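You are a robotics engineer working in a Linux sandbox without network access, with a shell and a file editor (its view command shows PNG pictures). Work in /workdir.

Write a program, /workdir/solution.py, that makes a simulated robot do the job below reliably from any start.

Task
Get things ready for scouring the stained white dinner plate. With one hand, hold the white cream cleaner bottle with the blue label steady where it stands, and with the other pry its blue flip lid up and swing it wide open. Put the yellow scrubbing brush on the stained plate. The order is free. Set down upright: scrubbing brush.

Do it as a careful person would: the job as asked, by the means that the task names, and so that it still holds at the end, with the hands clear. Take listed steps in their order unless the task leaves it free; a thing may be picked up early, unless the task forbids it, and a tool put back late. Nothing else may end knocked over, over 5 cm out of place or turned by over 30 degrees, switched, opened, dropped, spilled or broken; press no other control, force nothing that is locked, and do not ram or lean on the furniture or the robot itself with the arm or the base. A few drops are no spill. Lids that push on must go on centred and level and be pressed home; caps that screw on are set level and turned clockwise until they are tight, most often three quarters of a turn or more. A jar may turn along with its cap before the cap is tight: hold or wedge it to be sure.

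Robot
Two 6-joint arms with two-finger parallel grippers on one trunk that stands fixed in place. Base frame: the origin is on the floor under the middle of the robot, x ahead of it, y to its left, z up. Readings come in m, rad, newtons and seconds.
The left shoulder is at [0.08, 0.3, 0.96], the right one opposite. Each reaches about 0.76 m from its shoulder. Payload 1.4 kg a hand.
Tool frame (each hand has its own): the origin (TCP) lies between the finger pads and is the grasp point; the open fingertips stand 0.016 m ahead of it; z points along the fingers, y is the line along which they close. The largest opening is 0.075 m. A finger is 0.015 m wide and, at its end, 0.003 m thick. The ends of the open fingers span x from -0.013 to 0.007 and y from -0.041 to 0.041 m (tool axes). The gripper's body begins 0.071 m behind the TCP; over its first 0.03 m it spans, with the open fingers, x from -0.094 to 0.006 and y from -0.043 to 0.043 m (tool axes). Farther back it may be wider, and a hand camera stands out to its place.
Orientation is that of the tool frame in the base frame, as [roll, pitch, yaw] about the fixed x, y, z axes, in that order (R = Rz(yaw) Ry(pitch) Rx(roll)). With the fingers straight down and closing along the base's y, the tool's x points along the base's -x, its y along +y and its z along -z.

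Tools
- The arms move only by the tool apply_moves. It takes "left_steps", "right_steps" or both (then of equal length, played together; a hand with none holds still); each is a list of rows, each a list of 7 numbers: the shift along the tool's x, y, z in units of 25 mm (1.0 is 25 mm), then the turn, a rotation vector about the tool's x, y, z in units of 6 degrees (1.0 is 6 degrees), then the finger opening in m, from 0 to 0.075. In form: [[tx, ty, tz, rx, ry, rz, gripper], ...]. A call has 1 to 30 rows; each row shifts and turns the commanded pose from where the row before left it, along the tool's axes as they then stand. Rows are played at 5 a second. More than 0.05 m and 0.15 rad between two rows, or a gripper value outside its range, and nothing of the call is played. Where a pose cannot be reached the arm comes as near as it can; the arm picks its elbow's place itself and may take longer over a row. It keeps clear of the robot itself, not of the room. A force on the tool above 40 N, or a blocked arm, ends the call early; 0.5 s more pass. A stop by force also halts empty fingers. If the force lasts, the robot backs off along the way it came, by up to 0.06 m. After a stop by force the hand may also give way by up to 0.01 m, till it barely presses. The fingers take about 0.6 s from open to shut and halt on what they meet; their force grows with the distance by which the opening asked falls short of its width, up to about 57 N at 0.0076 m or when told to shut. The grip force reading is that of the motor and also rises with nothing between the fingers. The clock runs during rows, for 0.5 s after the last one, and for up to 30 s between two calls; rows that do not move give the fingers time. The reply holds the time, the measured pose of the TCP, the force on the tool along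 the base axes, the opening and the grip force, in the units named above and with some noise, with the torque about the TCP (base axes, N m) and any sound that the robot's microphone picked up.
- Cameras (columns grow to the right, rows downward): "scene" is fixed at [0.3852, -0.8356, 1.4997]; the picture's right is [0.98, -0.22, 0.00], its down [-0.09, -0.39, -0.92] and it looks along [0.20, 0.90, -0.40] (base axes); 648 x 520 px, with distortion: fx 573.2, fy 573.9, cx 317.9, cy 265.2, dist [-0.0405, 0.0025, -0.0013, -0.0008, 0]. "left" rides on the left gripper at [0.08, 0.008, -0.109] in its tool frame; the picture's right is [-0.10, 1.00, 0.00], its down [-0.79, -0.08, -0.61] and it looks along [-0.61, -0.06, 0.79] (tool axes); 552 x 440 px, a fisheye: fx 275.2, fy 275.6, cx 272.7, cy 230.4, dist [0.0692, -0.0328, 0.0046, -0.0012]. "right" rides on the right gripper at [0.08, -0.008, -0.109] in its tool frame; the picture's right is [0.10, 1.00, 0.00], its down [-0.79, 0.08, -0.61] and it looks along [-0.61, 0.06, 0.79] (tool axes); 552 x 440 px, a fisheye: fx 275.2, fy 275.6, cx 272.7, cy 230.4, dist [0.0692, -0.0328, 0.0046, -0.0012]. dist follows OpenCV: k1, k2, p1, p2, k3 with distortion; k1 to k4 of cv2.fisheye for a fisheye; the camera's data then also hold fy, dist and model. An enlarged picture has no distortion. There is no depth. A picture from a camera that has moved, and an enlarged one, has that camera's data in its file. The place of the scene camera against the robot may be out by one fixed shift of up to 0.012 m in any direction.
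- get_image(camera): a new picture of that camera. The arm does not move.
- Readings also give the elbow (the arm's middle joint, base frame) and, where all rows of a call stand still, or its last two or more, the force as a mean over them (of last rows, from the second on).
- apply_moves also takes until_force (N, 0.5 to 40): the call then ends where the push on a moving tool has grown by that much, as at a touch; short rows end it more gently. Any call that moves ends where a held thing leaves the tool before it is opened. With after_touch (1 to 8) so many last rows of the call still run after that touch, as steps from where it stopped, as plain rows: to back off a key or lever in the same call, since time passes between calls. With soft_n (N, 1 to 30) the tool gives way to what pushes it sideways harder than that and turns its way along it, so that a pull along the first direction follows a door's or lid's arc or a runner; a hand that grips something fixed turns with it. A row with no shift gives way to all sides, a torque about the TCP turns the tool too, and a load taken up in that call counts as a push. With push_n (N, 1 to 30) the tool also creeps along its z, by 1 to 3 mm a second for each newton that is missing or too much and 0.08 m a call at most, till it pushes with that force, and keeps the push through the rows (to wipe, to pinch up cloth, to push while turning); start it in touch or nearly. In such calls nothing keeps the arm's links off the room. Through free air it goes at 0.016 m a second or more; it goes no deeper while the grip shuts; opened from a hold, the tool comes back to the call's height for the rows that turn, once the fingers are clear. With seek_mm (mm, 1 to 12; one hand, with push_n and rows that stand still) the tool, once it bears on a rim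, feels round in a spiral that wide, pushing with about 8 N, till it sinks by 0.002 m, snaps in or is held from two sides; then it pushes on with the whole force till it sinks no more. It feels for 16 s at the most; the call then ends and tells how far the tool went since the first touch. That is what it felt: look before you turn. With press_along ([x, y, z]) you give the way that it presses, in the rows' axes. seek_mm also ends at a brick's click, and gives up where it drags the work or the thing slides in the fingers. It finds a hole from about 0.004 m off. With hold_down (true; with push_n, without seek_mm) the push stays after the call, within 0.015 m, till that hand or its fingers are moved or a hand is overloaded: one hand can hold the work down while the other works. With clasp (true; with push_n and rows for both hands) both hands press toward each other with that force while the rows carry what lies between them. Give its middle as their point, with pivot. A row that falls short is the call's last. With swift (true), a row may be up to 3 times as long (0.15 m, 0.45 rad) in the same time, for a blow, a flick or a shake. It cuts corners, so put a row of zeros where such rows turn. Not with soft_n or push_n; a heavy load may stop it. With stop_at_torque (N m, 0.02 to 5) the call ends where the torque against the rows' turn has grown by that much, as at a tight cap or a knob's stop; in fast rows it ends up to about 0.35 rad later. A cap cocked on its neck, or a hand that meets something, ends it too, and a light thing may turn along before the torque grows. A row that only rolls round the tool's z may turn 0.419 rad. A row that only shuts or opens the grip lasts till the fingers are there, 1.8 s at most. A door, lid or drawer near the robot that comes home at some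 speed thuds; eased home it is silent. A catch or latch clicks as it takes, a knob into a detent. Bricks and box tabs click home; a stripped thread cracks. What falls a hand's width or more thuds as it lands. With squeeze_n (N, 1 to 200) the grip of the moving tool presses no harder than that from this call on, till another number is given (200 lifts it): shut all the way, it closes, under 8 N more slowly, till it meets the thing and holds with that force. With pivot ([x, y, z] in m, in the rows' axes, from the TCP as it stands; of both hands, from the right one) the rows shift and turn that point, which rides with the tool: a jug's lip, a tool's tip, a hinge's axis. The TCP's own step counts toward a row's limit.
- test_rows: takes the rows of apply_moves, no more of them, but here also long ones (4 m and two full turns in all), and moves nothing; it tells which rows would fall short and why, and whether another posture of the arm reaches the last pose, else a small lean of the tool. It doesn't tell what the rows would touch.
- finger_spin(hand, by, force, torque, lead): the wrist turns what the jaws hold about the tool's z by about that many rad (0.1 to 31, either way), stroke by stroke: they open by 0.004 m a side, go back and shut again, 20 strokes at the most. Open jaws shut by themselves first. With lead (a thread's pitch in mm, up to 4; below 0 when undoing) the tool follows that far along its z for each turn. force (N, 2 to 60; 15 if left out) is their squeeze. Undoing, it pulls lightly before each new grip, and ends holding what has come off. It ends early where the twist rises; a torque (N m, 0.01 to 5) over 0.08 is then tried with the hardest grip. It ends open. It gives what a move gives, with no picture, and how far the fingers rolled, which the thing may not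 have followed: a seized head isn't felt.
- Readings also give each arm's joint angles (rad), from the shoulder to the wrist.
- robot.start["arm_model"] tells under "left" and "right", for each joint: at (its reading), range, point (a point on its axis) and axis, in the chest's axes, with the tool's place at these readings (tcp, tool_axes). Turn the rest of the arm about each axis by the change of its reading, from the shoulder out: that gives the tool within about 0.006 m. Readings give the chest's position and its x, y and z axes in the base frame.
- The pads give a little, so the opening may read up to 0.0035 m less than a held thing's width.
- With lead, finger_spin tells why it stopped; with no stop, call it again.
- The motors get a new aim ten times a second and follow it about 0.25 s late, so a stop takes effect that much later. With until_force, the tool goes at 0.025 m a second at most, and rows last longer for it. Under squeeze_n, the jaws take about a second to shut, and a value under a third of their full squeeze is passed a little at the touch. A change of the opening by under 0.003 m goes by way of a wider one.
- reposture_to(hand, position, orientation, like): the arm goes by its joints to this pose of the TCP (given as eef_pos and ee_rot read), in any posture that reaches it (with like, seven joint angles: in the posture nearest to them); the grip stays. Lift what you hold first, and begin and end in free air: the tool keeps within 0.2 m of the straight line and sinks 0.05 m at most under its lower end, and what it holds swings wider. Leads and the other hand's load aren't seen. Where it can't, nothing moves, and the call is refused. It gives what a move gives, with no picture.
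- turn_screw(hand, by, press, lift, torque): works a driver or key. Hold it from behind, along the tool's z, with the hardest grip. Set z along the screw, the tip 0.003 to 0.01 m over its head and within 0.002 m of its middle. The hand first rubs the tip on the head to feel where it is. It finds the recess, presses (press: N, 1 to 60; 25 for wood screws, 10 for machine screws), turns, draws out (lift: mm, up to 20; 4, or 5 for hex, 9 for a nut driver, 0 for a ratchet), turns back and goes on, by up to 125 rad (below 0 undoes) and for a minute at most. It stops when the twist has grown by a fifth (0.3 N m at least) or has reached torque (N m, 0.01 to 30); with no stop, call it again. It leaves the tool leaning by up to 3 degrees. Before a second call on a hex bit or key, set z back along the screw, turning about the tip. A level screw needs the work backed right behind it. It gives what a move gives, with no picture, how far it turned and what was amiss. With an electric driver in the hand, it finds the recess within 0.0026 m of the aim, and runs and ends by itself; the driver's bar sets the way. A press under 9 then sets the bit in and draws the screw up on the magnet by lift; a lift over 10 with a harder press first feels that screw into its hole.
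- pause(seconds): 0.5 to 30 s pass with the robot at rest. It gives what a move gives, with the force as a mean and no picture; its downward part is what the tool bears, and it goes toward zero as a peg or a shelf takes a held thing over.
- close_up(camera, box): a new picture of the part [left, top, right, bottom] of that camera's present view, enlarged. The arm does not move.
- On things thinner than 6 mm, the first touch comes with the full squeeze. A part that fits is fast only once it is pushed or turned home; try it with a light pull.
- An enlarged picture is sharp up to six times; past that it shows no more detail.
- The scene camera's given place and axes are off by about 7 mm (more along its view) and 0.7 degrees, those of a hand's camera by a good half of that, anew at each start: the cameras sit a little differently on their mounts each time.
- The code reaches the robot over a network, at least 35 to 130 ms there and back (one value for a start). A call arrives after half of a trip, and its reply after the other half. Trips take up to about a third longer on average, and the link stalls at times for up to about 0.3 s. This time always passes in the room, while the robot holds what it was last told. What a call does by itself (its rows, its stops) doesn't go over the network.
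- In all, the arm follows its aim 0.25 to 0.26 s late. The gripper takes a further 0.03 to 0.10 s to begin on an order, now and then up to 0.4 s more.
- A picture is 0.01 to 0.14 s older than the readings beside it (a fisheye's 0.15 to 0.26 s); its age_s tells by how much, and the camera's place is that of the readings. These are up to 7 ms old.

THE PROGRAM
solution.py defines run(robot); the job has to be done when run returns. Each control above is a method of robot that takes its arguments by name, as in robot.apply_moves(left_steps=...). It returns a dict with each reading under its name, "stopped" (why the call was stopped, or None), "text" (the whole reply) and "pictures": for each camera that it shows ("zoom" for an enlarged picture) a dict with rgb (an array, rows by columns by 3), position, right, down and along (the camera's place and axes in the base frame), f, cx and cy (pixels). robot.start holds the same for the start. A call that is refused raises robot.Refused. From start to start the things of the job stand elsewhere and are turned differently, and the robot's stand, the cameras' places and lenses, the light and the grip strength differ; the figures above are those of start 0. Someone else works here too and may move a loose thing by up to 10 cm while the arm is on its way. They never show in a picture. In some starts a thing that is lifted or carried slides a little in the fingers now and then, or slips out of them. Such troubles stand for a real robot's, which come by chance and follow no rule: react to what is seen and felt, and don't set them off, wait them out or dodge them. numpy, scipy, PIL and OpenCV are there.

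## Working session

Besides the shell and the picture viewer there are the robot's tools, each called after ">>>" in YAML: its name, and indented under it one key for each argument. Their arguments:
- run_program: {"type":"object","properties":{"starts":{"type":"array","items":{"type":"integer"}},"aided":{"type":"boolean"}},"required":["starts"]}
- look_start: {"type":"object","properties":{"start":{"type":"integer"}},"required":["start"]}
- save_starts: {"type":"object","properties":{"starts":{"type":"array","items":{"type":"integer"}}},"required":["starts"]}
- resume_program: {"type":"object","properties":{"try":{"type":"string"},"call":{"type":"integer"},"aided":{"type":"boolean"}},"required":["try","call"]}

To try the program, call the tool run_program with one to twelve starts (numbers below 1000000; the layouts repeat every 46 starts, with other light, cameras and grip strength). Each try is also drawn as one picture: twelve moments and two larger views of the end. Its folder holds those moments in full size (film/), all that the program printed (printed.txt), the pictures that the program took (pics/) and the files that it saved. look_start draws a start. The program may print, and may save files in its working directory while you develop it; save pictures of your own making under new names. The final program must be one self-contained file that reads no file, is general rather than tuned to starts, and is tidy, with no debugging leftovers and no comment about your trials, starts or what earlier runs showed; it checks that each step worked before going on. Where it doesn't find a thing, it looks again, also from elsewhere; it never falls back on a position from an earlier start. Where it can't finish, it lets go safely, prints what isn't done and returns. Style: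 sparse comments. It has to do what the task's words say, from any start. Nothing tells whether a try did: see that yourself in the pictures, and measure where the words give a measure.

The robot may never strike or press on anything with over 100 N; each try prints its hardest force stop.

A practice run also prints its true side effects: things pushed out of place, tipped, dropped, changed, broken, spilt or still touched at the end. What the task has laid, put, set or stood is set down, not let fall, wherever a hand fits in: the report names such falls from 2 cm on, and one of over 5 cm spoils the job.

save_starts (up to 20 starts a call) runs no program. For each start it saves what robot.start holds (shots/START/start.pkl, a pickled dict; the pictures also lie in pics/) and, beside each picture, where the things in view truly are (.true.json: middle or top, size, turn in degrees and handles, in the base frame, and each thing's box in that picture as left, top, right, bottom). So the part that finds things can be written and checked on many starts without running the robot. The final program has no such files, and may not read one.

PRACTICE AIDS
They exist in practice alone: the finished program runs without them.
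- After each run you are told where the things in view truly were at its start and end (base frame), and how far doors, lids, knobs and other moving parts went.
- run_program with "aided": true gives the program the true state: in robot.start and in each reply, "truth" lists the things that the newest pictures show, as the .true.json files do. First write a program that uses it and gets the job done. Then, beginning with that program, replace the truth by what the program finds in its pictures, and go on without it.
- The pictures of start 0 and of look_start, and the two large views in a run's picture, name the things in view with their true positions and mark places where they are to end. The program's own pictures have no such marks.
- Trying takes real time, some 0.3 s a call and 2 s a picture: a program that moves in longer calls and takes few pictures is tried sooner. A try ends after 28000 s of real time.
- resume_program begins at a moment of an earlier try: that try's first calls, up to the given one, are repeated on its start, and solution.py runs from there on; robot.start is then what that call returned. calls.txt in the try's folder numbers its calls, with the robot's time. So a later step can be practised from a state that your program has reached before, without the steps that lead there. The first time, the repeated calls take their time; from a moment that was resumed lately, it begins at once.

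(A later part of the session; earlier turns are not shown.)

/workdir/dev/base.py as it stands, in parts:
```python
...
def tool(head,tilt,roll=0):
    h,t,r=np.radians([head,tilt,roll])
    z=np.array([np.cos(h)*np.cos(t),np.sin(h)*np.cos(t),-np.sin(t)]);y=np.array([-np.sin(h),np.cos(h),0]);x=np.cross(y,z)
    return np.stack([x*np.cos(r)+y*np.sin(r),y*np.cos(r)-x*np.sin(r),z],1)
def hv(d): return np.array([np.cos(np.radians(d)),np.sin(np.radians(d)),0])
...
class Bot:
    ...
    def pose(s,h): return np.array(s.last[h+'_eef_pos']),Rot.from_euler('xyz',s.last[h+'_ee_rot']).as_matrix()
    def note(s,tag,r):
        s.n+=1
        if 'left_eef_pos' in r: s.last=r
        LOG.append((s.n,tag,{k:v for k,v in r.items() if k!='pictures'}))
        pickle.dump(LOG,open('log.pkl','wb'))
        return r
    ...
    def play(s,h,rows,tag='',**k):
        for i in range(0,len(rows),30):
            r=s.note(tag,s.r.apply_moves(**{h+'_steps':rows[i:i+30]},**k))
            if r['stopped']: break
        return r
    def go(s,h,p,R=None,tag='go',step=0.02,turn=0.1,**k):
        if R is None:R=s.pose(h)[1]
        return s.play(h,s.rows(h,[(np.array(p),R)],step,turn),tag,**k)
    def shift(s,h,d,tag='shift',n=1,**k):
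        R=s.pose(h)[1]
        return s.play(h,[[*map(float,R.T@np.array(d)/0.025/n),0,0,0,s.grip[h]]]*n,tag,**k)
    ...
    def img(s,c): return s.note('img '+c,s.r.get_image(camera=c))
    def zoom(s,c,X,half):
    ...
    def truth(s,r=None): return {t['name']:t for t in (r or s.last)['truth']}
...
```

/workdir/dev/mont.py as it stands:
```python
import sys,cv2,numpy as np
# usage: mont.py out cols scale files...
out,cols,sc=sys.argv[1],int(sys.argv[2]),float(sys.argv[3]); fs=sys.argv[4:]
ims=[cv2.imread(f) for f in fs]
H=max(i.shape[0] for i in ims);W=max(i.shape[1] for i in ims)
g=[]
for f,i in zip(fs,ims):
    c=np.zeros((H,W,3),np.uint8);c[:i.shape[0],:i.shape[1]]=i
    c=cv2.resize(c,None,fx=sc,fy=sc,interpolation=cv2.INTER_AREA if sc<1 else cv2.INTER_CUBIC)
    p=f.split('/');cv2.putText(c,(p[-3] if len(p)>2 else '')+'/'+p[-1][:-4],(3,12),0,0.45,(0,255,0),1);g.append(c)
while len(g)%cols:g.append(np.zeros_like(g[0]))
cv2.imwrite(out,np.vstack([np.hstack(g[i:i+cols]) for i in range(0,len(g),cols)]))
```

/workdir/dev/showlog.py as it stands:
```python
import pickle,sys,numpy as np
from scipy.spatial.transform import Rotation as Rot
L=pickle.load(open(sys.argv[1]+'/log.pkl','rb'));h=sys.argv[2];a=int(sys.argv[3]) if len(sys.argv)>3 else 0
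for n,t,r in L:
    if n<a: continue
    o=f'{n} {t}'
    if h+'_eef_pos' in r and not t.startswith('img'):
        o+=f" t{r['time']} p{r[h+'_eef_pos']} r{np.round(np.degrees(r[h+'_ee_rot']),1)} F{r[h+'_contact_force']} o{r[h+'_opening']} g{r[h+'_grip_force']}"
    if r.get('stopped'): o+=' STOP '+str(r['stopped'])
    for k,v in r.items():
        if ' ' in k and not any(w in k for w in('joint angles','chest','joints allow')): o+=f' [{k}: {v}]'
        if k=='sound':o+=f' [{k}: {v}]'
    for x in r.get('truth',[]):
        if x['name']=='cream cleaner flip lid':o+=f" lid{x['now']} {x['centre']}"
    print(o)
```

```bash
cd /workdir; d=$(ls -d runs/* | tail -1); python3 dev/showlog.py $d left | head -5;python3 dev/showlog.py $d right 6 | grep -v zoom | sed 's/ o0.0 g[0-9.]*//'; python3 dev/mont.py dev/m.png 3 0.8 $(ls $d/pics/*.png | tail -3); tail -4 $d/calls.txt
```

```text
1 img scene lid-0.0 [0.62, 0.137, 1.11]
2 go t15.4 p[0.601, 0.1471, 0.9934] r[-175.9   77.3  140. ] F[-5.9, 1.2, -0.5] o0.075 g0.0 lid-0.0 [0.62, 0.137, 1.11]
3 go t16.2 p[0.6077, 0.1489, 1.0007] r[-179.7   78.3  137.5] F[-3.7, 0.6, 0.1] o0.075 g0.1 lid-0.0 [0.62, 0.137, 1.11]
4 jaw t18.3 p[0.6066, 0.1463, 1.0013] r[-178.6   78.4  137.9] F[-2.9, 0.4, -0.2] o0.0459 g35.5 [left_mean force: [-3.09, 0.71, 0.11]] [right_mean force: [-0.02, 0.65, -1.82]] lid-0.0 [0.621, 0.138, 1.11]
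5 shift t19.5 p[0.6105, 0.1452, 1.0] r[175.9  80.2 132.6] F[-1.4, 1.1, 4.5] o0.0456 g35.2 lid-0.0 [0.624, 0.136, 1.11]
6 go t24.2 p[0.5381, 0.0455, 1.1526] r[ 89.7   1.3 137. ] F[-2.3, -1.2, -0.8] o0.075 g0.0 lid-0.0 [0.625, 0.136, 1.11]
7 go t25.4 p[0.5735, 0.0849, 1.1504] r[ 88.9   0.5 137. ] F[-7.9, -5.2, -1.9] o0.075 g0.1 lid-0.0 [0.625, 0.136, 1.11]
8 go t26.3 p[0.5735, 0.0859, 1.1457] r[ 90.2  -0.2 137. ] F[-4.0, -2.8, -1.3] o0.075 g0.0 lid-0.0 [0.625, 0.136, 1.11]
10 img scene lid-0.0 [0.625, 0.136, 1.11]
12 img right lid-0.0 [0.625, 0.136, 1.11]
15 26.4 s close_up
16 26.6 s get_image
17 26.7 s close_up
18 26.9 s get_image
```

View /workdir/dev/m.png

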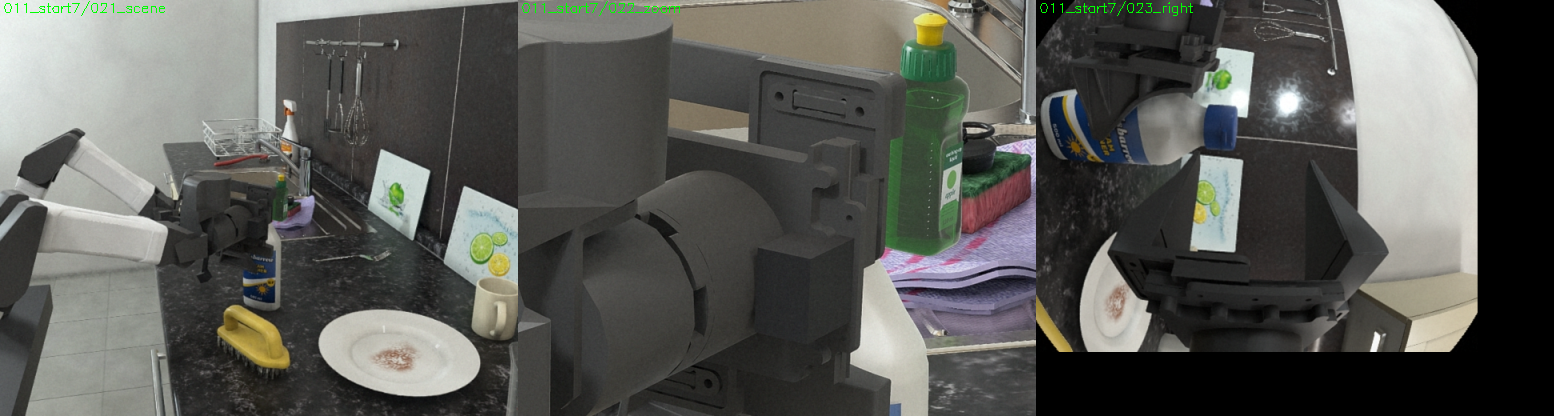

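```bash
cd /workdir; cat > dev/vis.py <<'E'
import numpy as np, cv2, json
from scipy.spatial.transform import Rotation as Rot
from scipy.ndimage import map_coordinates, gaussian_filter
from scipy.optimize import least_squares
UP=np.array([0,0,1.])
def load(f):
    d=json.load(open(f[:-4]+'.json'));d['rgb']=cv2.imread(f)[...,::-1].copy();return d
class View:
    def __init__(s,d):
        s.rgb=d['rgb'].astype(np.float32);s.pos=np.array(d['position'],float)
        A=np.array([d['right'],d['down'],d['along']],float);u,_,v=np.linalg.svd(A);s.A=u@v
        s.f=np.array([d['f'],d.get('fy',d['f'])]);s.c=np.array([d['cx'],d['cy']]);s.k=d.get('dist');s.model=d.get('model')
        s.h,s.w=s.rgb.shape[:2]
    def project(s,X):
        d=(np.asarray(X)-s.pos)@s.A.T
        if s.model=='fisheye':
            r=np.hypot(d[...,0],d[...,1])+1e-12;t=np.arctan2(r,d[...,2]);k=s.k;t2=np.minimum(t*t,2.5)
            m=d[...,:2]*(t*(1+t2*(k[0]+t2*(k[1]+t2*(k[2]+t2*k[3]))))/r)[...,None]
        else:
            m=d[...,:2]/np.maximum(d[...,2:],1e-3)
            if s.model=='radial':
                k=s.k;r2=np.minimum((m*m).sum(-1,keepdims=True),1.5);m=m*(1+r2*(k[0]+r2*k[1]))
        return m*s.f+s.c
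    def ray(s,uv):
        m=(np.asarray(uv,float)-s.c)/s.f;r=np.linalg.norm(m,axis=-1,keepdims=True)+1e-12;t=r;k=s.k
        if s.model=='fisheye':
            for _ in range(8): t2=t*t;t=r/(1+t2*(k[0]+t2*(k[1]+t2*(k[2]+t2*k[3]))))
            d=np.concatenate([m/r*np.sin(t),np.cos(t)],-1)
        else:
            if s.model=='radial':
                for _ in range(5): t=r/(1+t*t*(k[0]+t*t*k[1]))
            d=np.concatenate([m/r*t,np.ones_like(t)],-1);d/=np.linalg.norm(d,axis=-1,keepdims=True)
        return d@s.A
def sample(m,uv): return map_coordinates(m,[uv[...,1],uv[...,0]],order=1,cval=np.nan)
def blue(rgb):
    return np.clip(((rgb[...,2]-rgb[...,0])/(rgb[...,2]+rgb[...,0]+30)-0.08)/0.22,0,1)
E
cat > dev/capdim.py <<'E'
import sys;sys.path.insert(0,'dev')
from vis import *
for s in(5,21,15,4):
    v=View(load(f'runs/005_start{s}/pics/001_zoom.png'))
    T={x['name']:x for x in json.load(open(f'shots/{s}/pics/000_scene.true.json'))['things']}
    c=np.array(T['cream cleaner flip lid']['centre']);d=c-v.pos;z=d@v.A[2];sc=z/v.f[0]*1000
    m=(blue(cv2.GaussianBlur(v.rgb,(0,0),1))>0.5).astype(np.uint8);n,lab,st,_=cv2.connectedComponentsWithStats(m);k=1+np.argmax(st[1:,4]);m=lab==k
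    x,y,w,h,_=st[k];el=np.arcsin(-d[2]/np.linalg.norm(d))
    ws=[m[r].sum()*sc for r in range(y,y+h,h//12)]
    print(s,'scale',sc,'el',np.degrees(el),'widths',np.round(ws,1),'h',h*sc,'proj',v.project(c),'box',x,y,w,h)
    col=int(x+w/2) if s!=21 else int(x+w*0.8)
    g=v.rgb[y:y+h,col-2:col+3,2].mean(1);i=np.argmin((g-gaussian_filter(g,5))[h//2:-15])+h//2
    print('  seam above bottom',(h-i)*sc/np.cos(el),' total',(h*sc-39.5*np.sin(el))/np.cos(el))
E
python3 dev/capdim.py; python3 - <<'E'
import cv2,numpy as np
a=cv2.imread('/workdir/runs/005_start15/pics/001_zoom.png')[100:310,120:400]
import glob
b=cv2.imread(sorted(glob.glob('/workdir/runs/011_start7/pics/*zoom.png'))[0])
cv2.imwrite('/workdir/dev/m.png',np.hstack([cv2.resize(a,(736,552)),cv2.resize(b,(552,552))]))
E
```

```text
5 scale 0.13434280643006224 el 19.53986006184481 widths [ 3.2 31.4 36.8 37.1 41.  42.2 37.6 37.8 37.6 37.3 37.3 34.1 18.9] h 34.79478686538612 proj [331.94380782 206.1494213 ] box 80 55 326 259
  seam above bottom 13.970149384605005  total 22.90249216229973
21 scale 0.15984195833179557 el 23.36010373340665 widths [ 0.5  3.7  4.5  9.  25.3 40.  39.8 38.4 39.5 39.  38.2 32.4 16.5] h 35.32507279132682 proj [326.05862119 203.60689627] box 220 101 252 221
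  seam above bottom 14.799682431509915  total 21.418643412381726
15 scale 0.1797071682753308 el 11.897048176024393 widths [ 3.2 37.2 37.9 39.7 43.  38.8 39.  39.2 39.2 39.2 39.2 39.  30.2] h 29.65168276542958 proj [330.72124671 209.94538067] box 138 125 240 165
  seam above bottom 14.141210717422515  total 21.980764168538943
4 scale 0.14593087838720153 el 19.852754819433315 widths [ 7.7 32.4 37.8 36.9 39.3 38.8 38.8 38.8 38.5 38.5 37.9 32. ] h 35.02341081292837 proj [325.72126006 209.99982799] box 159 12 272 240
  seam above bottom 14.118812433321665  total 22.97445621483854
```

View /workdir/dev/m.png

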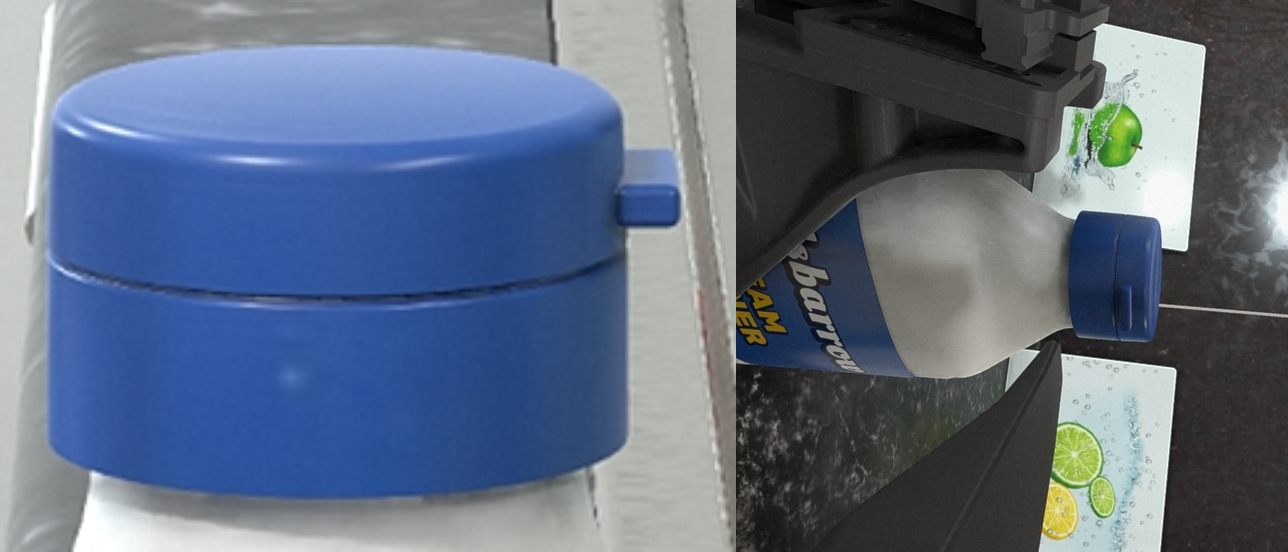

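```bash
cd /workdir; cat >> dev/vis.py <<'E'
CAP_R,CAP_LOW,CAP_TOP=0.01955,-0.0137,0.0105
def unit(v): return v/np.linalg.norm(v,axis=-1,keepdims=True)
def cap_outline(x,eye):
    c=x[:3];u=unit(np.array([x[3],x[4],1.]));d=eye-c;h=d@u;e=d-h*u;D=np.linalg.norm(e);e/=D;s=np.cross(u,e)
    g=np.arccos(CAP_R/D);P=[];N=[]
    a=np.linspace(-g,g,24)[1:-1];r=np.outer(np.cos(a),e)+np.outer(np.sin(a),s)
    P.append(c+CAP_LOW*u+CAP_R*r);N.append(np.cross(np.cross(u,r),P[-1]-eye));N[-1]*=-np.sign(N[-1]@u)[:,None]
    for k in(-1,1):
        r=np.cos(g)*e+k*np.sin(g)*s;P.append(c+CAP_R*r+np.outer(np.linspace(CAP_LOW+0.001,CAP_TOP-0.003,14),u));N.append(np.tile(r,(14,1)))
    b=0.002
    if h>CAP_TOP-b: a=np.linspace(g,2*np.pi-g,24)[1:-1]
    r=np.outer(np.cos(a),e)+np.outer(np.sin(a),s);Q=c+(CAP_TOP-b)*u+(CAP_R-b)*r
    n=unit(np.cross(np.cross(u,r),Q-eye));n*=np.sign(n@u)[:,None]
    P.append(Q+b*n);N.append(n)
    return np.vstack(P),unit(np.vstack(N))
def fit_outline(view,fmap,outline,x0,spread,reaches):
    x=np.array(x0,float);fmap=cv2.GaussianBlur(fmap,(0,0),0.8)
    for reach in reaches:
        P,N=outline(x,view.pos);uv=view.project(P);n=unit(view.project(P+1e-4*N)-uv)
        t=np.linspace(-reach-3,reach+3,int(4*reach+13))
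        g=-np.gradient(gaussian_filter(np.nan_to_num(sample(fmap,uv[:,None]+t[:,None]*n[:,None]),nan=0.5),(0,1.5+reach/6)),axis=1)
        k=np.argmax((g*np.exp(-0.5*(t/reach)**2))[:,1:-1],1)+1;i=np.arange(len(k))
        a,b,c=g[i,k-1],g[i,k],g[i,k+1];off=t[k]+(t[1]-t[0])*np.clip(0.5*(a-c)/(a-2*b+c-1e-9),-1,1)
        hit=uv+off[:,None]*n;w=np.clip(b/(np.percentile(b,75)+1e-6),0,1);w[w<0.25]=0
        w[np.any((hit<3)|(hit>[view.w-4,view.h-4]),1)]=0
        sc=max(0.7,reach/5)
        def res(y):
            r=((view.project(outline(y,view.pos)[0])-hit)*n).sum(1)/sc
            return np.concatenate([w*np.sign(r)*np.sqrt(np.log1p(r*r)),(y-x0)/spread])
        x=least_squares(res,x,x_scale=spread,diff_step=None,max_nfev=12).x
    r=((view.project(outline(x,view.pos)[0])-hit)*n).sum(1)
    return x,np.mean((w>0)&(abs(r)<1.5))
def fit_cap(view,guess):
    b=blue(cv2.GaussianBlur(view.rgb,(0,0),1));m=cv2.morphologyEx((b>0.5).astype(np.uint8),cv2.MORPH_CLOSE,np.ones((5,5)))
    n,lab,st,cen=cv2.connectedComponentsWithStats(m);D=np.linalg.norm(guess-view.pos);px=view.f[0]/D;best=None
    for k in range(1,n):
        if not 0.25<st[k,4]/(px*px*0.0011)<2.5: continue
        if np.linalg.norm(cen[k]-view.project(guess))>0.06*px: continue
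        x0=np.r_[view.pos+view.ray(cen[k])*D,0,0]
        x,q=fit_outline(view,b,cap_outline,x0,np.array([.03,.03,.03,.05,.05]),[0.006*px,0.003*px,0.0012*px+1,2.5])
        if best is None or q>best[1]:best=x,q
    return best
def draw(view,P,im=None,col=(0,255,0)):
    im=view.rgb.astype(np.uint8).copy() if im is None else im
    for u in view.project(P):
        if np.all(abs(u)<5000):cv2.circle(im,(int(u[0]*16),int(u[1]*16)),16,col,-1,cv2.LINE_AA,4)
    return im
E
cat > dev/t1.py <<'E'
import sys,glob,time;sys.path.insert(0,'dev')
from vis import *
ims=[]
for f,g in [(sorted(glob.glob('runs/011_start7/pics/*zoom.png'))[0],[.625,.136,1.105]),('runs/010_start7/pics/078_zoom.png',[.625,.142,1.105]),('runs/010_start7/pics/102_zoom.png',[.625,.142,1.105]),('runs/008_start7/pics/022_zoom.png',[.621,.138,1.105]),('runs/008_start7/pics/023_zoom.png',[.621,.138,1.105]),('runs/005_start21/pics/001_zoom.png',[.559,.11,1.105])]:
    v=View(load(f));t=time.time();x,q=fit_cap(v,np.array(g));print(np.round((x[:3]-g)*1000,1),np.degrees(x[3:]).round(1),q,time.time()-t)
    ims.append(cv2.resize(draw(v,cap_outline(x,v.pos)[0]),(500,500)))
cv2.imwrite('dev/m.png',np.vstack([np.hstack(ims[:3]),np.hstack(ims[3:])])[...,::-1])
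E
python3 dev/t1.py
```

```text
[-1.6  5.  12.8] [-3.1 -0.6] 1.0 0.06844091415405273
[-0.9  3.5 14. ] [-0.4  1.2] 0.6805555555555556 0.07570528984069824
[ 2.5  4.5 14.3] [-1.7 -0.1] 1.0 0.056264638900756836Traceback (most recent call last):
  File "/workdir/dev/t1.py", line 5, in <module>
    v=View(load(f));t=time.time();x,q=fit_cap(v,np.array(g));print(np.round((x[:3]-g)*1000,1),np.degrees(x[3:]).round(1),q,time.time()-t)
                                  ^^^
TypeError: cannot unpack non-iterable NoneType object
```

View /workdir/dev/m.png

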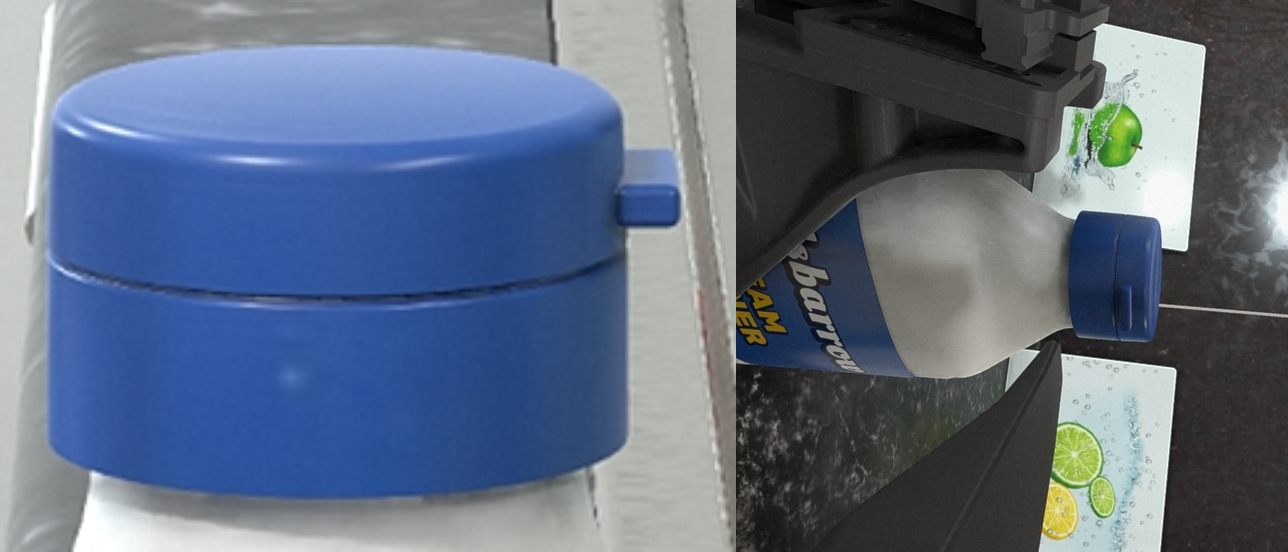

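```bash
cd /workdir; cat dev/base.py dev/vis.py > solution.py; cat >> solution.py <<'E'
def run(robot):
    b=Bot(robot);b.grip={'left':0.0,'right':0.075};b.img('scene');T=b.truth()
    c=np.array(T['cream cleaner']['centre']);c[2]=1.105;yaw=T['cream cleaner']['yaw'];n=hv(yaw-90)
    tip=np.array([0.001,-0.0375,0.016])
    R=tool(yaw+90,-3,90)
    for d in(0.04,0.028,0.026):
        x,q=fit_cap(View(b.zoom('right',c,0.05)['pictures']['zoom']),c);c=x[:3]
        p,Q=b.pose('right');t=p+Q@tip-c;print('cap',x.round(4),q,'tip rel',t@n,t@hv(yaw),t[2])
        b.go('right',c+d*n-0.003*UP-R@tip,R)
    for i in range(5): b.shift('right',-n*0.002,'in')
    b.zoom('right',c,0.04)
    for i in range(18):
        b.shift('right',UP*0.004,'up')
        if i%4==2:b.zoom('right',c+UP*0.01,0.05)
    b.zoom('right',c+UP*0.01,0.07)
E
cat > dev/last.sh <<'E'
cd /workdir; d=$(ls -d runs/* | tail -1); cat $d/printed.txt | tail -${4:-12}; python3 dev/showlog.py $d $1 ${3:-0} | grep -v -e zoom -e img | sed 's/ o0.0[0-9]* g[0-9.]*//; s/\[left_mean force/[Lm/; s/\[right_mean force/[Rm/'; python3 dev/mont.py dev/m.png 3 0.7 $(ls $d/pics/*.png | tail -$2)
E
```

```text
(no output)
```

>>> resume_program:
  try: "runs/011_start7"
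  call: 14
  aided: true

```text
start 7: the program ran to its end; ended at 51 s after 36 calls; force stops 0; side effects: cream cleaner is still touched; picture: runs/012_start7/film.png
truly, at the start (base frame, m): cream cleaner middle [0.62, 0.137, 1.003], turned -43.0 degrees; cream cleaner flip lid middle [0.62, 0.137, 1.11], turned to -0.0 degrees (shut 0.0, open 150.0); scrubbing brush middle [0.565, -0.057, 0.942], turned -62.0 degrees; dinner plate middle [0.805, -0.113, 0.912], turned -2.0 degrees; dishwasher power button middle [0.445, 0.23, 0.771], slid to -0.0 (shut 0.0, open 0.002); dishwasher program dial middle [0.436, 0.17, 0.777], turned to 0.0 degrees (shut 0.0, open 240.0); dishwasher start button middle [0.445, -0.11, 0.771], slid to -0.0 (shut 0.0, open 0.002); middle cupboard drawer middle [0.656, -0.436, 0.771], slid to 0.0 (shut 0.0, open 0.473)
truly, at the end (base frame, m): cream cleaner middle [0.628, 0.141, 1.003], turned -43.0 degrees; cream cleaner flip lid middle [0.629, 0.142, 1.111], turned to -0.0 degrees (shut 0.0, open 150.0); scrubbing brush middle [0.565, -0.057, 0.942], turned -62.0 degrees; dinner plate middle [0.805, -0.113, 0.912], turned -2.0 degrees; fork middle [0.9, 0.32, 0.911], turned -10.0 degrees
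truly, parts that move: cream cleaner flip lid turns from 0 (shut) to 150 (open) degrees: -0 at the start, -0 to 0.1 on the way, -0 at the end; dishwasher power button slides from 0 (shut) to 2 (open) mm: -0 at the start, -0 to -0 on the way, -0 at the end; dishwasher program dial turns from 0 (shut) to 240 (open) degrees: 0 at the start, 0 to 0 on the way, 0 at the end; dishwasher start button slides from 0 (shut) to 2 (open) mm: -0 at the start, -0 to -0 on the way, -0 at the end; middle cupboard drawer slides from 0 (shut) to 473 (open) mm: 0 at the start, 0 to 0 on the way, 0 at the end
cap [ 0.6222  0.1405  1.1179 -0.0485 -0.0095] 0.9861111111111112 tip rel 0.05735664664905734 0.0015883902366002581 -0.009847224058582071
cap [ 0.6224  0.1399  1.1183 -0.0484 -0.013 ] 0.8611111111111112 tip rel 0.040590214990163215 -0.002650320556174669 -0.008250326461250346
cap [ 0.6228  0.1397  1.1177 -0.05   -0.0135] 0.8611111111111112 tip rel 0.028275846775241635 9.428967357444734e-05 0.003984129938934267
```

```bash
bash /workdir/dev/last.sh right 6
```

```text
cap [ 0.6222  0.1405  1.1179 -0.0485 -0.0095] 0.9861111111111112 tip rel 0.05735664664905734 0.0015883902366002581 -0.009847224058582071
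cap [ 0.6224  0.1399  1.1183 -0.0484 -0.013 ] 0.8611111111111112 tip rel 0.040590214990163215 -0.002650320556174669 -0.008250326461250346
cap [ 0.6228  0.1397  1.1177 -0.05   -0.0135] 0.8611111111111112 tip rel 0.028275846775241635 9.428967357444734e-05 0.003984129938934267
3 go t27.5 p[0.581, 0.0991, 1.1469] r[ 87.7  -0.3 136.2] F[-7.5, -4.4, -1.1] lid-0.0 [0.625, 0.136, 1.11]
5 go t28.6 p[0.5909, 0.1054, 1.158] r[8.610e+01 1.000e-01 1.356e+02] F[-10.3, -6.3, -1.9] lid0.0 [0.625, 0.136, 1.11]
7 go t29.7 p[0.5924, 0.1066, 1.1581] r[8.620e+01 1.000e-01 1.359e+02] F[-7.6, -4.6, -0.9] lid-0.0 [0.626, 0.138, 1.11]
8 in t30.5 p[0.5939, 0.1077, 1.1585] r[ 86.1   0.2 136. ] F[-9.7, -5.3, -1.7] lid-0.0 [0.628, 0.139, 1.111]
9 in t31.4 p[0.5951, 0.1088, 1.1587] r[ 86.    0.2 136.1] F[-10.0, -6.7, -0.8] lid-0.0 [0.629, 0.14, 1.111]
10 in t32.3 p[0.596, 0.1099, 1.1594] r[ 86.    0.2 136.2] F[-3.0, -2.4, 0.3] lid0.0 [0.63, 0.142, 1.111]
11 in t33.2 p[0.5968, 0.1107, 1.159] r[ 86.    0.2 136.4] F[-7.4, -6.2, -0.2] lid-0.0 [0.63, 0.143, 1.111]
12 in t34.0 p[0.5976, 0.1121, 1.1592] r[ 86.    0.2 136.4] F[-10.4, -7.7, -2.0] lid-0.0 [0.631, 0.144, 1.111]
14 up t35.1 p[0.5985, 0.1133, 1.1597] r[8.650e+01 1.000e-01 1.365e+02] F[-9.0, -5.9, -1.0] lid0.0 [0.631, 0.145, 1.111]
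15 up t35.9 p[0.5988, 0.1135, 1.1604] r[ 8.710e+01 -1.000e-01  1.365e+02] F[-3.3, -3.9, -1.1] lid0.0 [0.631, 0.145, 1.111]
16 up t36.9 p[0.5995, 0.1138, 1.1607] r[ 87.6  -0.3 136.5] F[-10.2, -7.2, -3.9] lid0.1 [0.631, 0.145, 1.111]
18 up t37.9 p[0.5998, 0.1139, 1.1608] r[ 88.   -0.4 136.5] F[-8.0, -5.3, -1.6] lid0.1 [0.631, 0.145, 1.111]
19 up t38.7 p[0.6001, 0.1141, 1.1611] r[ 88.6  -0.6 136.5] F[-7.8, -6.5, -3.0] lid0.1 [0.631, 0.145, 1.111]
20 up t39.5 p[0.6005, 0.1139, 1.1645] r[ 88.6  -0.6 136.3] F[-8.2, -5.3, -3.5] lid-0.0 [0.631, 0.144, 1.111]
21 up t40.4 p[0.6005, 0.1136, 1.1742] r[ 87.5  -0.3 136.2] F[-4.9, -3.9, -1.9] lid-0.0 [0.63, 0.143, 1.111]
23 up t41.4 p[0.6002, 0.1134, 1.1788] r[ 8.710e+01 -1.000e-01  1.362e+02] F[-5.5, -4.7, -2.1] lid-0.0 [0.629, 0.143, 1.111]
24 up t42.3 p[0.6001, 0.1145, 1.1854] r[ 86.8   0.  136.1] F[-5.9, -3.8, -2.3] lid-0.0 [0.629, 0.143, 1.111]
25 up t43.1 p[0.5998, 0.1149, 1.19] r[ 86.8   0.  136.1] F[-7.1, -5.6, -2.7] lid-0.0 [0.629, 0.143, 1.111]
26 up t44.2 p[0.6004, 0.1146, 1.1945] r[ 8.680e+01 -1.000e-01  1.361e+02] F[-12.2, -7.9, -4.3] lid-0.0 [0.629, 0.143, 1.111]
28 up t45.2 p[0.5999, 0.1148, 1.1962] r[ 8.710e+01 -1.000e-01  1.361e+02] F[-7.7, -5.9, -3.6] lid-0.0 [0.629, 0.142, 1.111]
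29 up t46.0 p[0.5995, 0.1154, 1.2028] r[ 86.7   0.  136.1] F[-8.2, -4.6, -2.5] lid-0.0 [0.629, 0.142, 1.111]
30 up t46.9 p[0.5992, 0.1153, 1.2071] r[ 86.7   0.  136.1] F[-6.5, -5.0, -3.0] lid-0.0 [0.629, 0.142, 1.111]
31 up t47.7 p[0.5995, 0.1151, 1.2102] r[ 8.690e+01 -1.000e-01  1.362e+02] F[-7.9, -4.5, -4.4] lid-0.0 [0.629, 0.142, 1.111]
33 up t48.7 p[0.5995, 0.1157, 1.2146] r[ 8.680e+01 -1.000e-01  1.362e+02] F[-7.1, -4.5, -2.7] lid-0.0 [0.629, 0.142, 1.111]
34 up t49.6 p[0.5998, 0.1153, 1.2184] r[ 8.680e+01 -1.000e-01  1.362e+02] F[-9.9, -6.8, -5.1] lid-0.0 [0.629, 0.142, 1.111]
35 up t50.4 p[0.5992, 0.1154, 1.2225] r[ 8.680e+01 -1.000e-01  1.362e+02] F[-7.5, -4.7, -3.9] lid-0.0 [0.629, 0.142, 1.111]
```

View /workdir/dev/m.png

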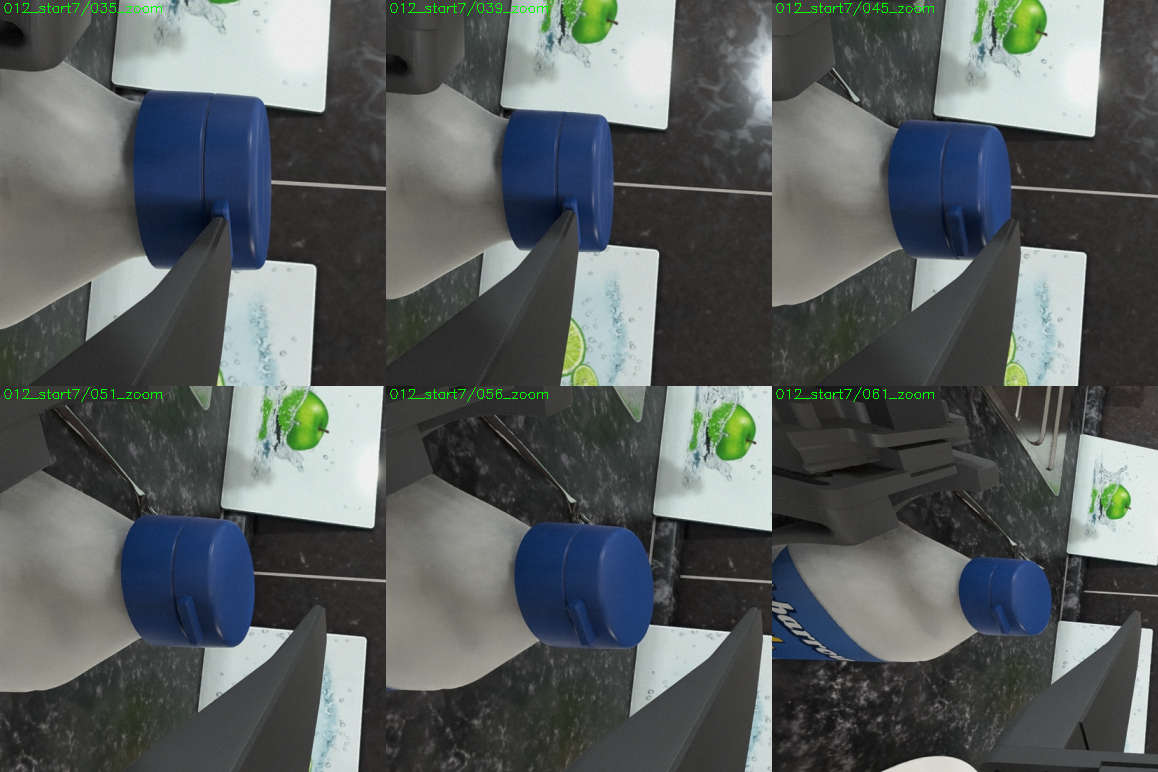

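```bash
cd /workdir; cat dev/base.py dev/vis.py > solution.py; cat >> solution.py <<'E'
def run(robot):
    b=Bot(robot);b.grip={'left':0.0,'right':0.075};b.img('scene');T=b.truth()
    c=np.array(T['cream cleaner']['centre']);c[2]=1.105;yaw=T['cream cleaner']['yaw'];n=hv(yaw-90)
    tip=np.array([0.001,-0.0375,0.016])
    for d in(0.04,0.028,0.017):
        x,q=fit_cap(View(b.zoom('right',c,0.05)['pictures']['zoom']),c);c=x[:3]
        p,Q=b.pose('right');t=p+Q@tip-c;print('cap',x.round(4),q,'tip rel',t@n,t@hv(yaw),t[2])
        b.shift('right',(d-t@n)*n+0.5*(-0.005-t[2])*UP-0.7*(t@hv(yaw))*hv(yaw),n=2)
    b.zoom('right',c,0.04)
    for i in range(20):
        b.shift('right',UP*0.004,'up')
        if i%5==3:b.zoom('right',c+UP*0.01,0.05)
    b.zoom('right',c+UP*0.01,0.07)
E
```

```text
(no output)
```

>>> resume_program:
  try: "runs/011_start7"
  call: 14
  aided: true

```text
start 7: the program ran to its end; ended at 48 s after 33 calls; force stops 0; side effects: cream cleaner is still touched; cream cleaner lid is still touched; picture: runs/013_start7/film.png
truly, at the start (base frame, m): cream cleaner middle [0.62, 0.137, 1.003], turned -43.0 degrees; cream cleaner flip lid middle [0.62, 0.137, 1.11], turned to -0.0 degrees (shut 0.0, open 150.0); scrubbing brush middle [0.565, -0.057, 0.942], turned -62.0 degrees; dinner plate middle [0.805, -0.113, 0.912], turned -2.0 degrees; dishwasher power button middle [0.445, 0.23, 0.771], slid to -0.0 (shut 0.0, open 0.002); dishwasher program dial middle [0.436, 0.17, 0.777], turned to 0.0 degrees (shut 0.0, open 240.0); dishwasher start button middle [0.445, -0.11, 0.771], slid to -0.0 (shut 0.0, open 0.002); middle cupboard drawer middle [0.656, -0.436, 0.771], slid to 0.0 (shut 0.0, open 0.473)
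truly, at the end (base frame, m): cream cleaner middle [0.627, 0.138, 1.003], turned -43.0 degrees; cream cleaner flip lid middle [0.628, 0.139, 1.111], turned to 0.8 degrees (shut 0.0, open 150.0); scrubbing brush middle [0.565, -0.057, 0.942], turned -62.0 degrees; dinner plate middle [0.805, -0.113, 0.912], turned -2.0 degrees; fork middle [0.9, 0.32, 0.911], turned -10.0 degrees
truly, parts that move: cream cleaner flip lid turns from 0 (shut) to 150 (open) degrees: -0 at the start, -0 to 0.8 on the way, 0.8 at the end; dishwasher power button slides from 0 (shut) to 2 (open) mm: -0 at the start, -0 to -0 on the way, -0 at the end; dishwasher program dial turns from 0 (shut) to 240 (open) degrees: 0 at the start, 0 to 0 on the way, 0 at the end; dishwasher start button slides from 0 (shut) to 2 (open) mm: -0 at the start, -0 to -0 on the way, -0 at the end; middle cupboard drawer slides from 0 (shut) to 473 (open) mm: 0 at the start, 0 to 0 on the way, 0 at the end
cap [ 0.6222  0.1404  1.1179 -0.0485 -0.0097] 0.9861111111111112 tip rel 0.05734838151228208 0.0015781796132628373 -0.009847539905193603
cap [ 0.6225  0.1402  1.1179 -0.0517 -0.0131] 0.8888888888888888 tip rel 0.040619881431832004 -0.0015413535335982503 -0.0069710867755112815
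cap [ 0.6225  0.1399  1.1175 -0.0506 -0.0132] 0.8472222222222222 tip rel 0.02825506966960185 -0.0006408904086764273 -0.005425960736015201
```

```bash
sed -i 's/np.round(np.degrees(r\[h+._ee_rot.\]),1)/[round(float(v),1) for v in np.degrees(r[h+"_ee_rot"])]/' /workdir/dev/showlog.py; bash /workdir/dev/last.sh right 6 0 0
```

```text
3 shift t27.7 p[0.5831, 0.0996, 1.1484] r[90.1, -0.2, 137.0] F[-6.9, -4.3, -2.3] lid-0.0 [0.625, 0.136, 1.11]
5 shift t29.0 p[0.5924, 0.1076, 1.1496] r[90.1, -0.2, 137.0] F[-7.6, -4.0, -2.6] lid-0.0 [0.625, 0.136, 1.11]
7 shift t30.2 p[0.5992, 0.1144, 1.1502] r[90.4, -0.4, 137.2] F[-9.6, -6.1, -1.8] lid-0.0 [0.629, 0.14, 1.111]
9 up t31.2 p[0.5999, 0.1143, 1.1509] r[91.1, -0.6, 137.2] F[-10.3, -6.8, -2.6] lid-0.0 [0.629, 0.14, 1.111]
10 up t32.1 p[0.6001, 0.1147, 1.1513] r[91.4, -0.7, 137.2] F[-8.5, -5.5, -2.8] lid-0.0 [0.629, 0.14, 1.111]
11 up t32.9 p[0.6004, 0.1146, 1.1533] r[91.7, -0.7, 137.1] F[-12.8, -7.9, -3.9] lid-0.0 [0.629, 0.14, 1.111]
12 up t33.8 p[0.6005, 0.1146, 1.1549] r[92.0, -0.8, 137.1] F[-8.0, -6.1, -2.0] lid-0.0 [0.629, 0.14, 1.111]
14 up t34.8 p[0.6013, 0.1151, 1.1552] r[92.7, -1.1, 137.1] F[-10.2, -7.3, -4.0] lid-0.0 [0.629, 0.14, 1.111]
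15 up t35.6 p[0.6011, 0.1149, 1.1575] r[92.8, -1.0, 137.1] F[-9.3, -6.9, -3.0] lid0.1 [0.629, 0.14, 1.111]
16 up t36.5 p[0.6018, 0.1155, 1.1578] r[93.5, -1.3, 137.1] F[-10.4, -6.9, -4.2] lid0.2 [0.629, 0.14, 1.111]
17 up t37.3 p[0.6023, 0.1157, 1.1581] r[94.1, -1.4, 137.1] F[-8.8, -7.0, -5.1] lid0.2 [0.629, 0.14, 1.111]
18 up t38.2 p[0.602, 0.1155, 1.1585] r[94.4, -1.5, 136.9] F[-9.0, -5.9, -6.0] lid0.3 [0.629, 0.14, 1.111]
20 up t39.2 p[0.6025, 0.1157, 1.1587] r[95.0, -1.7, 136.9] F[-10.3, -7.2, -6.2] lid0.3 [0.629, 0.14, 1.111]
21 up t40.0 p[0.6027, 0.1161, 1.1591] r[95.5, -1.8, 136.7] F[-9.8, -7.0, -6.4] lid0.3 [0.629, 0.14, 1.111]
22 up t40.9 p[0.6028, 0.116, 1.1594] r[96.0, -1.9, 136.7] F[-9.9, -5.6, -5.6] lid0.4 [0.628, 0.14, 1.111]
23 up t41.7 p[0.603, 0.1162, 1.1596] r[96.6, -2.0, 136.5] F[-8.8, -6.1, -6.5] lid0.4 [0.628, 0.14, 1.111]
24 up t42.6 p[0.6033, 0.1161, 1.1598] r[97.2, -2.1, 136.5] F[-11.1, -6.6, -8.1] lid0.5 [0.628, 0.139, 1.111]
26 up t43.6 p[0.6035, 0.1162, 1.1601] r[97.7, -2.2, 136.4] F[-10.8, -6.7, -8.1] lid0.5 [0.628, 0.139, 1.111]
27 up t44.4 p[0.6038, 0.1162, 1.1606] r[98.2, -2.2, 136.4] F[-9.3, -6.3, -7.2] lid0.6 [0.628, 0.139, 1.111]
28 up t45.3 p[0.6042, 0.1164, 1.1609] r[98.9, -2.3, 136.4] F[-10.3, -6.5, -8.3] lid0.6 [0.628, 0.139, 1.111]
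29 up t46.1 p[0.6042, 0.1171, 1.1615] r[99.3, -2.4, 136.3] F[-6.0, -4.3, -8.1] lid0.6 [0.628, 0.139, 1.111]
30 up t47.2 p[0.6049, 0.1168, 1.1611] r[99.9, -2.5, 136.2] F[-14.5, -9.4, -10.8] lid0.7 [0.628, 0.139, 1.111]
32 up t48.3 p[0.605, 0.1169, 1.1613] r[100.3, -2.5, 136.2] F[-14.6, -8.3, -11.7] lid0.8 [0.628, 0.139, 1.111]
```

View /workdir/dev/m.png

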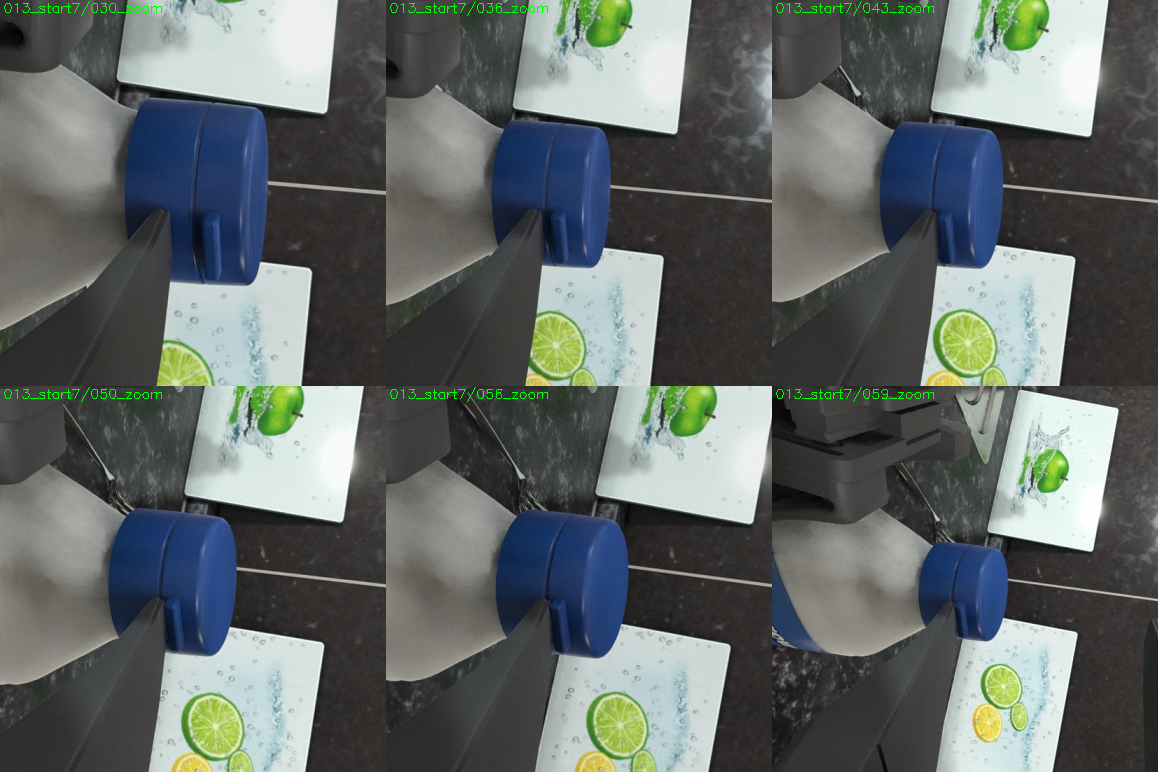

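```bash
cd /workdir; tail -3 runs/013_start7/calls.txt; cat dev/base.py dev/vis.py > solution.py; cat >> solution.py <<'E'
def run(robot):
    b=Bot(robot);b.grip={'left':0.0,'right':0.075};b.img('scene');T=b.truth()
    c=np.array(T['cream cleaner']['centre']);c[2]=1.105;yaw=T['cream cleaner']['yaw'];n=hv(yaw-90)
    tip=np.array([0.001,-0.0375,0.016])
    for i in range(14):
        b.play('right',[[0,0.06,0,-1.0/6,0,0,0.075]],'up',pivot=list(tip))
        if b.truth()['cream cleaner flip lid']['now']>10:break
        if i%5==3:b.zoom('right',c+UP*0.01,0.05)
    b.note('pause',robot.pause(seconds=1))
    b.zoom('right',c+UP*0.02,0.07);b.zoom('scene',c,0.1)
E
```

```text
45 47.3 s close_up
46 48.3 s apply_moves
47 48.4 s close_up
```

>>> resume_program:
  try: "runs/013_start7"
  call: 46
  aided: true

```text
start 7: the program ran to its end; ended at 64 s after 22 calls; force stops 0; side effects: cream cleaner is still touched; cream cleaner lid is still touched; picture: runs/014_start7/film.png
truly, at the start (base frame, m): cream cleaner middle [0.62, 0.137, 1.003], turned -43.0 degrees; cream cleaner flip lid middle [0.62, 0.137, 1.11], turned to -0.0 degrees (shut 0.0, open 150.0); scrubbing brush middle [0.565, -0.057, 0.942], turned -62.0 degrees; dinner plate middle [0.805, -0.113, 0.912], turned -2.0 degrees; dishwasher power button middle [0.445, 0.23, 0.771], slid to -0.0 (shut 0.0, open 0.002); dishwasher program dial middle [0.436, 0.17, 0.777], turned to 0.0 degrees (shut 0.0, open 240.0); dishwasher start button middle [0.445, -0.11, 0.771], slid to -0.0 (shut 0.0, open 0.002); middle cupboard drawer middle [0.656, -0.436, 0.771], slid to 0.0 (shut 0.0, open 0.473)
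truly, at the end (base frame, m): cream cleaner middle [0.63, 0.143, 1.003], turned -42.0 degrees; cream cleaner flip lid middle [0.633, 0.147, 1.111], turned to 0.0 degrees (shut 0.0, open 150.0); scrubbing brush middle [0.565, -0.057, 0.942], turned -62.0 degrees; dinner plate middle [0.805, -0.113, 0.912], turned -2.0 degrees; fork middle [0.9, 0.32, 0.911], turned -10.0 degrees
truly, parts that move: cream cleaner flip lid turns from 0 (shut) to 150 (open) degrees: -0 at the start, -0 to 0.8 on the way, 0 at the end; dishwasher power button slides from 0 (shut) to 2 (open) mm: -0 at the start, -0 to -0 on the way, -0 at the end; dishwasher program dial turns from 0 (shut) to 240 (open) degrees: 0 at the start, 0 to 0 on the way, 0 at the end; dishwasher start button slides from 0 (shut) to 2 (open) mm: -0 at the start, -0 to -0 on the way, -0 at the end; middle cupboard drawer slides from 0 (shut) to 473 (open) mm: 0 at the start, 0 to 0 on the way, 0 at the end
```

```bash
bash /workdir/dev/last.sh right 3 0 0
```

```text
2 up t49.3 p[0.6058, 0.1179, 1.1624] r[99.4, -2.2, 136.3] F[8.3, 4.9, 0.4] lid0.5 [0.629, 0.14, 1.111]
3 up t50.1 p[0.6063, 0.1184, 1.1623] r[98.4, -2.4, 136.5] F[7.5, 3.4, 0.1] lid0.5 [0.63, 0.142, 1.111]
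4 up t51.0 p[0.6064, 0.1176, 1.1624] r[97.3, -2.1, 136.6] F[14.6, 7.8, 1.8] lid0.5 [0.63, 0.142, 1.111]
5 up t51.8 p[0.6059, 0.1177, 1.1624] r[96.6, -2.2, 136.5] F[11.9, 5.9, 1.4] lid0.5 [0.63, 0.143, 1.111]
7 up t53.0 p[0.6053, 0.1187, 1.1623] r[95.6, -2.2, 136.6] F[15.3, 7.8, 1.2] lid0.5 [0.631, 0.143, 1.111]
8 up t54.0 p[0.6056, 0.1176, 1.1622] r[94.5, -2.1, 136.5] F[13.9, 7.4, 0.6] lid0.5 [0.631, 0.144, 1.111]
9 up t55.3 p[0.6063, 0.1173, 1.1528] r[96.1, -2.6, 136.5] F[-0.7, -0.8, 0.4] STOP stopped in row 1 (right hand): the arm was blocked; the commanded pose is now the measured one [stops so far: 1] [stopped in row 1 (right hand): the arm was blocked; the commanded pose is now the measured one] lid-0.0 [0.632, 0.144, 1.111]
10 up t56.2 p[0.6069, 0.1178, 1.1584] r[94.0, -2.4, 136.6] F[1.8, 0.7, 1.7] [stops so far: 1] lid0.2 [0.632, 0.145, 1.111]
11 up t57.0 p[0.6074, 0.1171, 1.1584] r[93.0, -2.3, 136.7] F[0.1, 0.8, -0.7] [stops so far: 1] lid0.1 [0.632, 0.146, 1.111]
13 up t58.1 p[0.6074, 0.1162, 1.1586] r[92.1, -2.5, 136.7] F[11.2, 6.3, 4.0] [stops so far: 1] lid0.1 [0.633, 0.146, 1.111]
14 up t59.0 p[0.6061, 0.1175, 1.1581] r[91.4, -2.5, 136.8] F[6.6, 2.6, 1.5] [stops so far: 1] lid0.1 [0.633, 0.146, 1.111]
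15 up t59.8 p[0.6059, 0.1167, 1.1583] r[90.7, -2.4, 136.8] F[9.0, 5.1, 2.1] [stops so far: 1] lid0.1 [0.633, 0.146, 1.111]
16 up t60.7 p[0.6057, 0.1171, 1.1579] r[90.1, -2.6, 136.8] F[6.9, 3.7, 1.5] [stops so far: 1] lid0.1 [0.633, 0.146, 1.111]
17 up t61.5 p[0.6056, 0.1164, 1.1578] r[89.3, -2.5, 136.8] F[4.7, 2.2, 1.3] [stops so far: 1] lid0.1 [0.633, 0.147, 1.111]
19 pause t63.3 p[0.6053, 0.1163, 1.1575] r[88.9, -2.5, 136.8] F[5.5, 3.7, 1.6] [Lm: [0.22, 0.06, 0.29]] [Rm: [7.17, 3.92, 1.66]] [stops so far: 1] lid0.0 [0.633, 0.147, 1.111]
```

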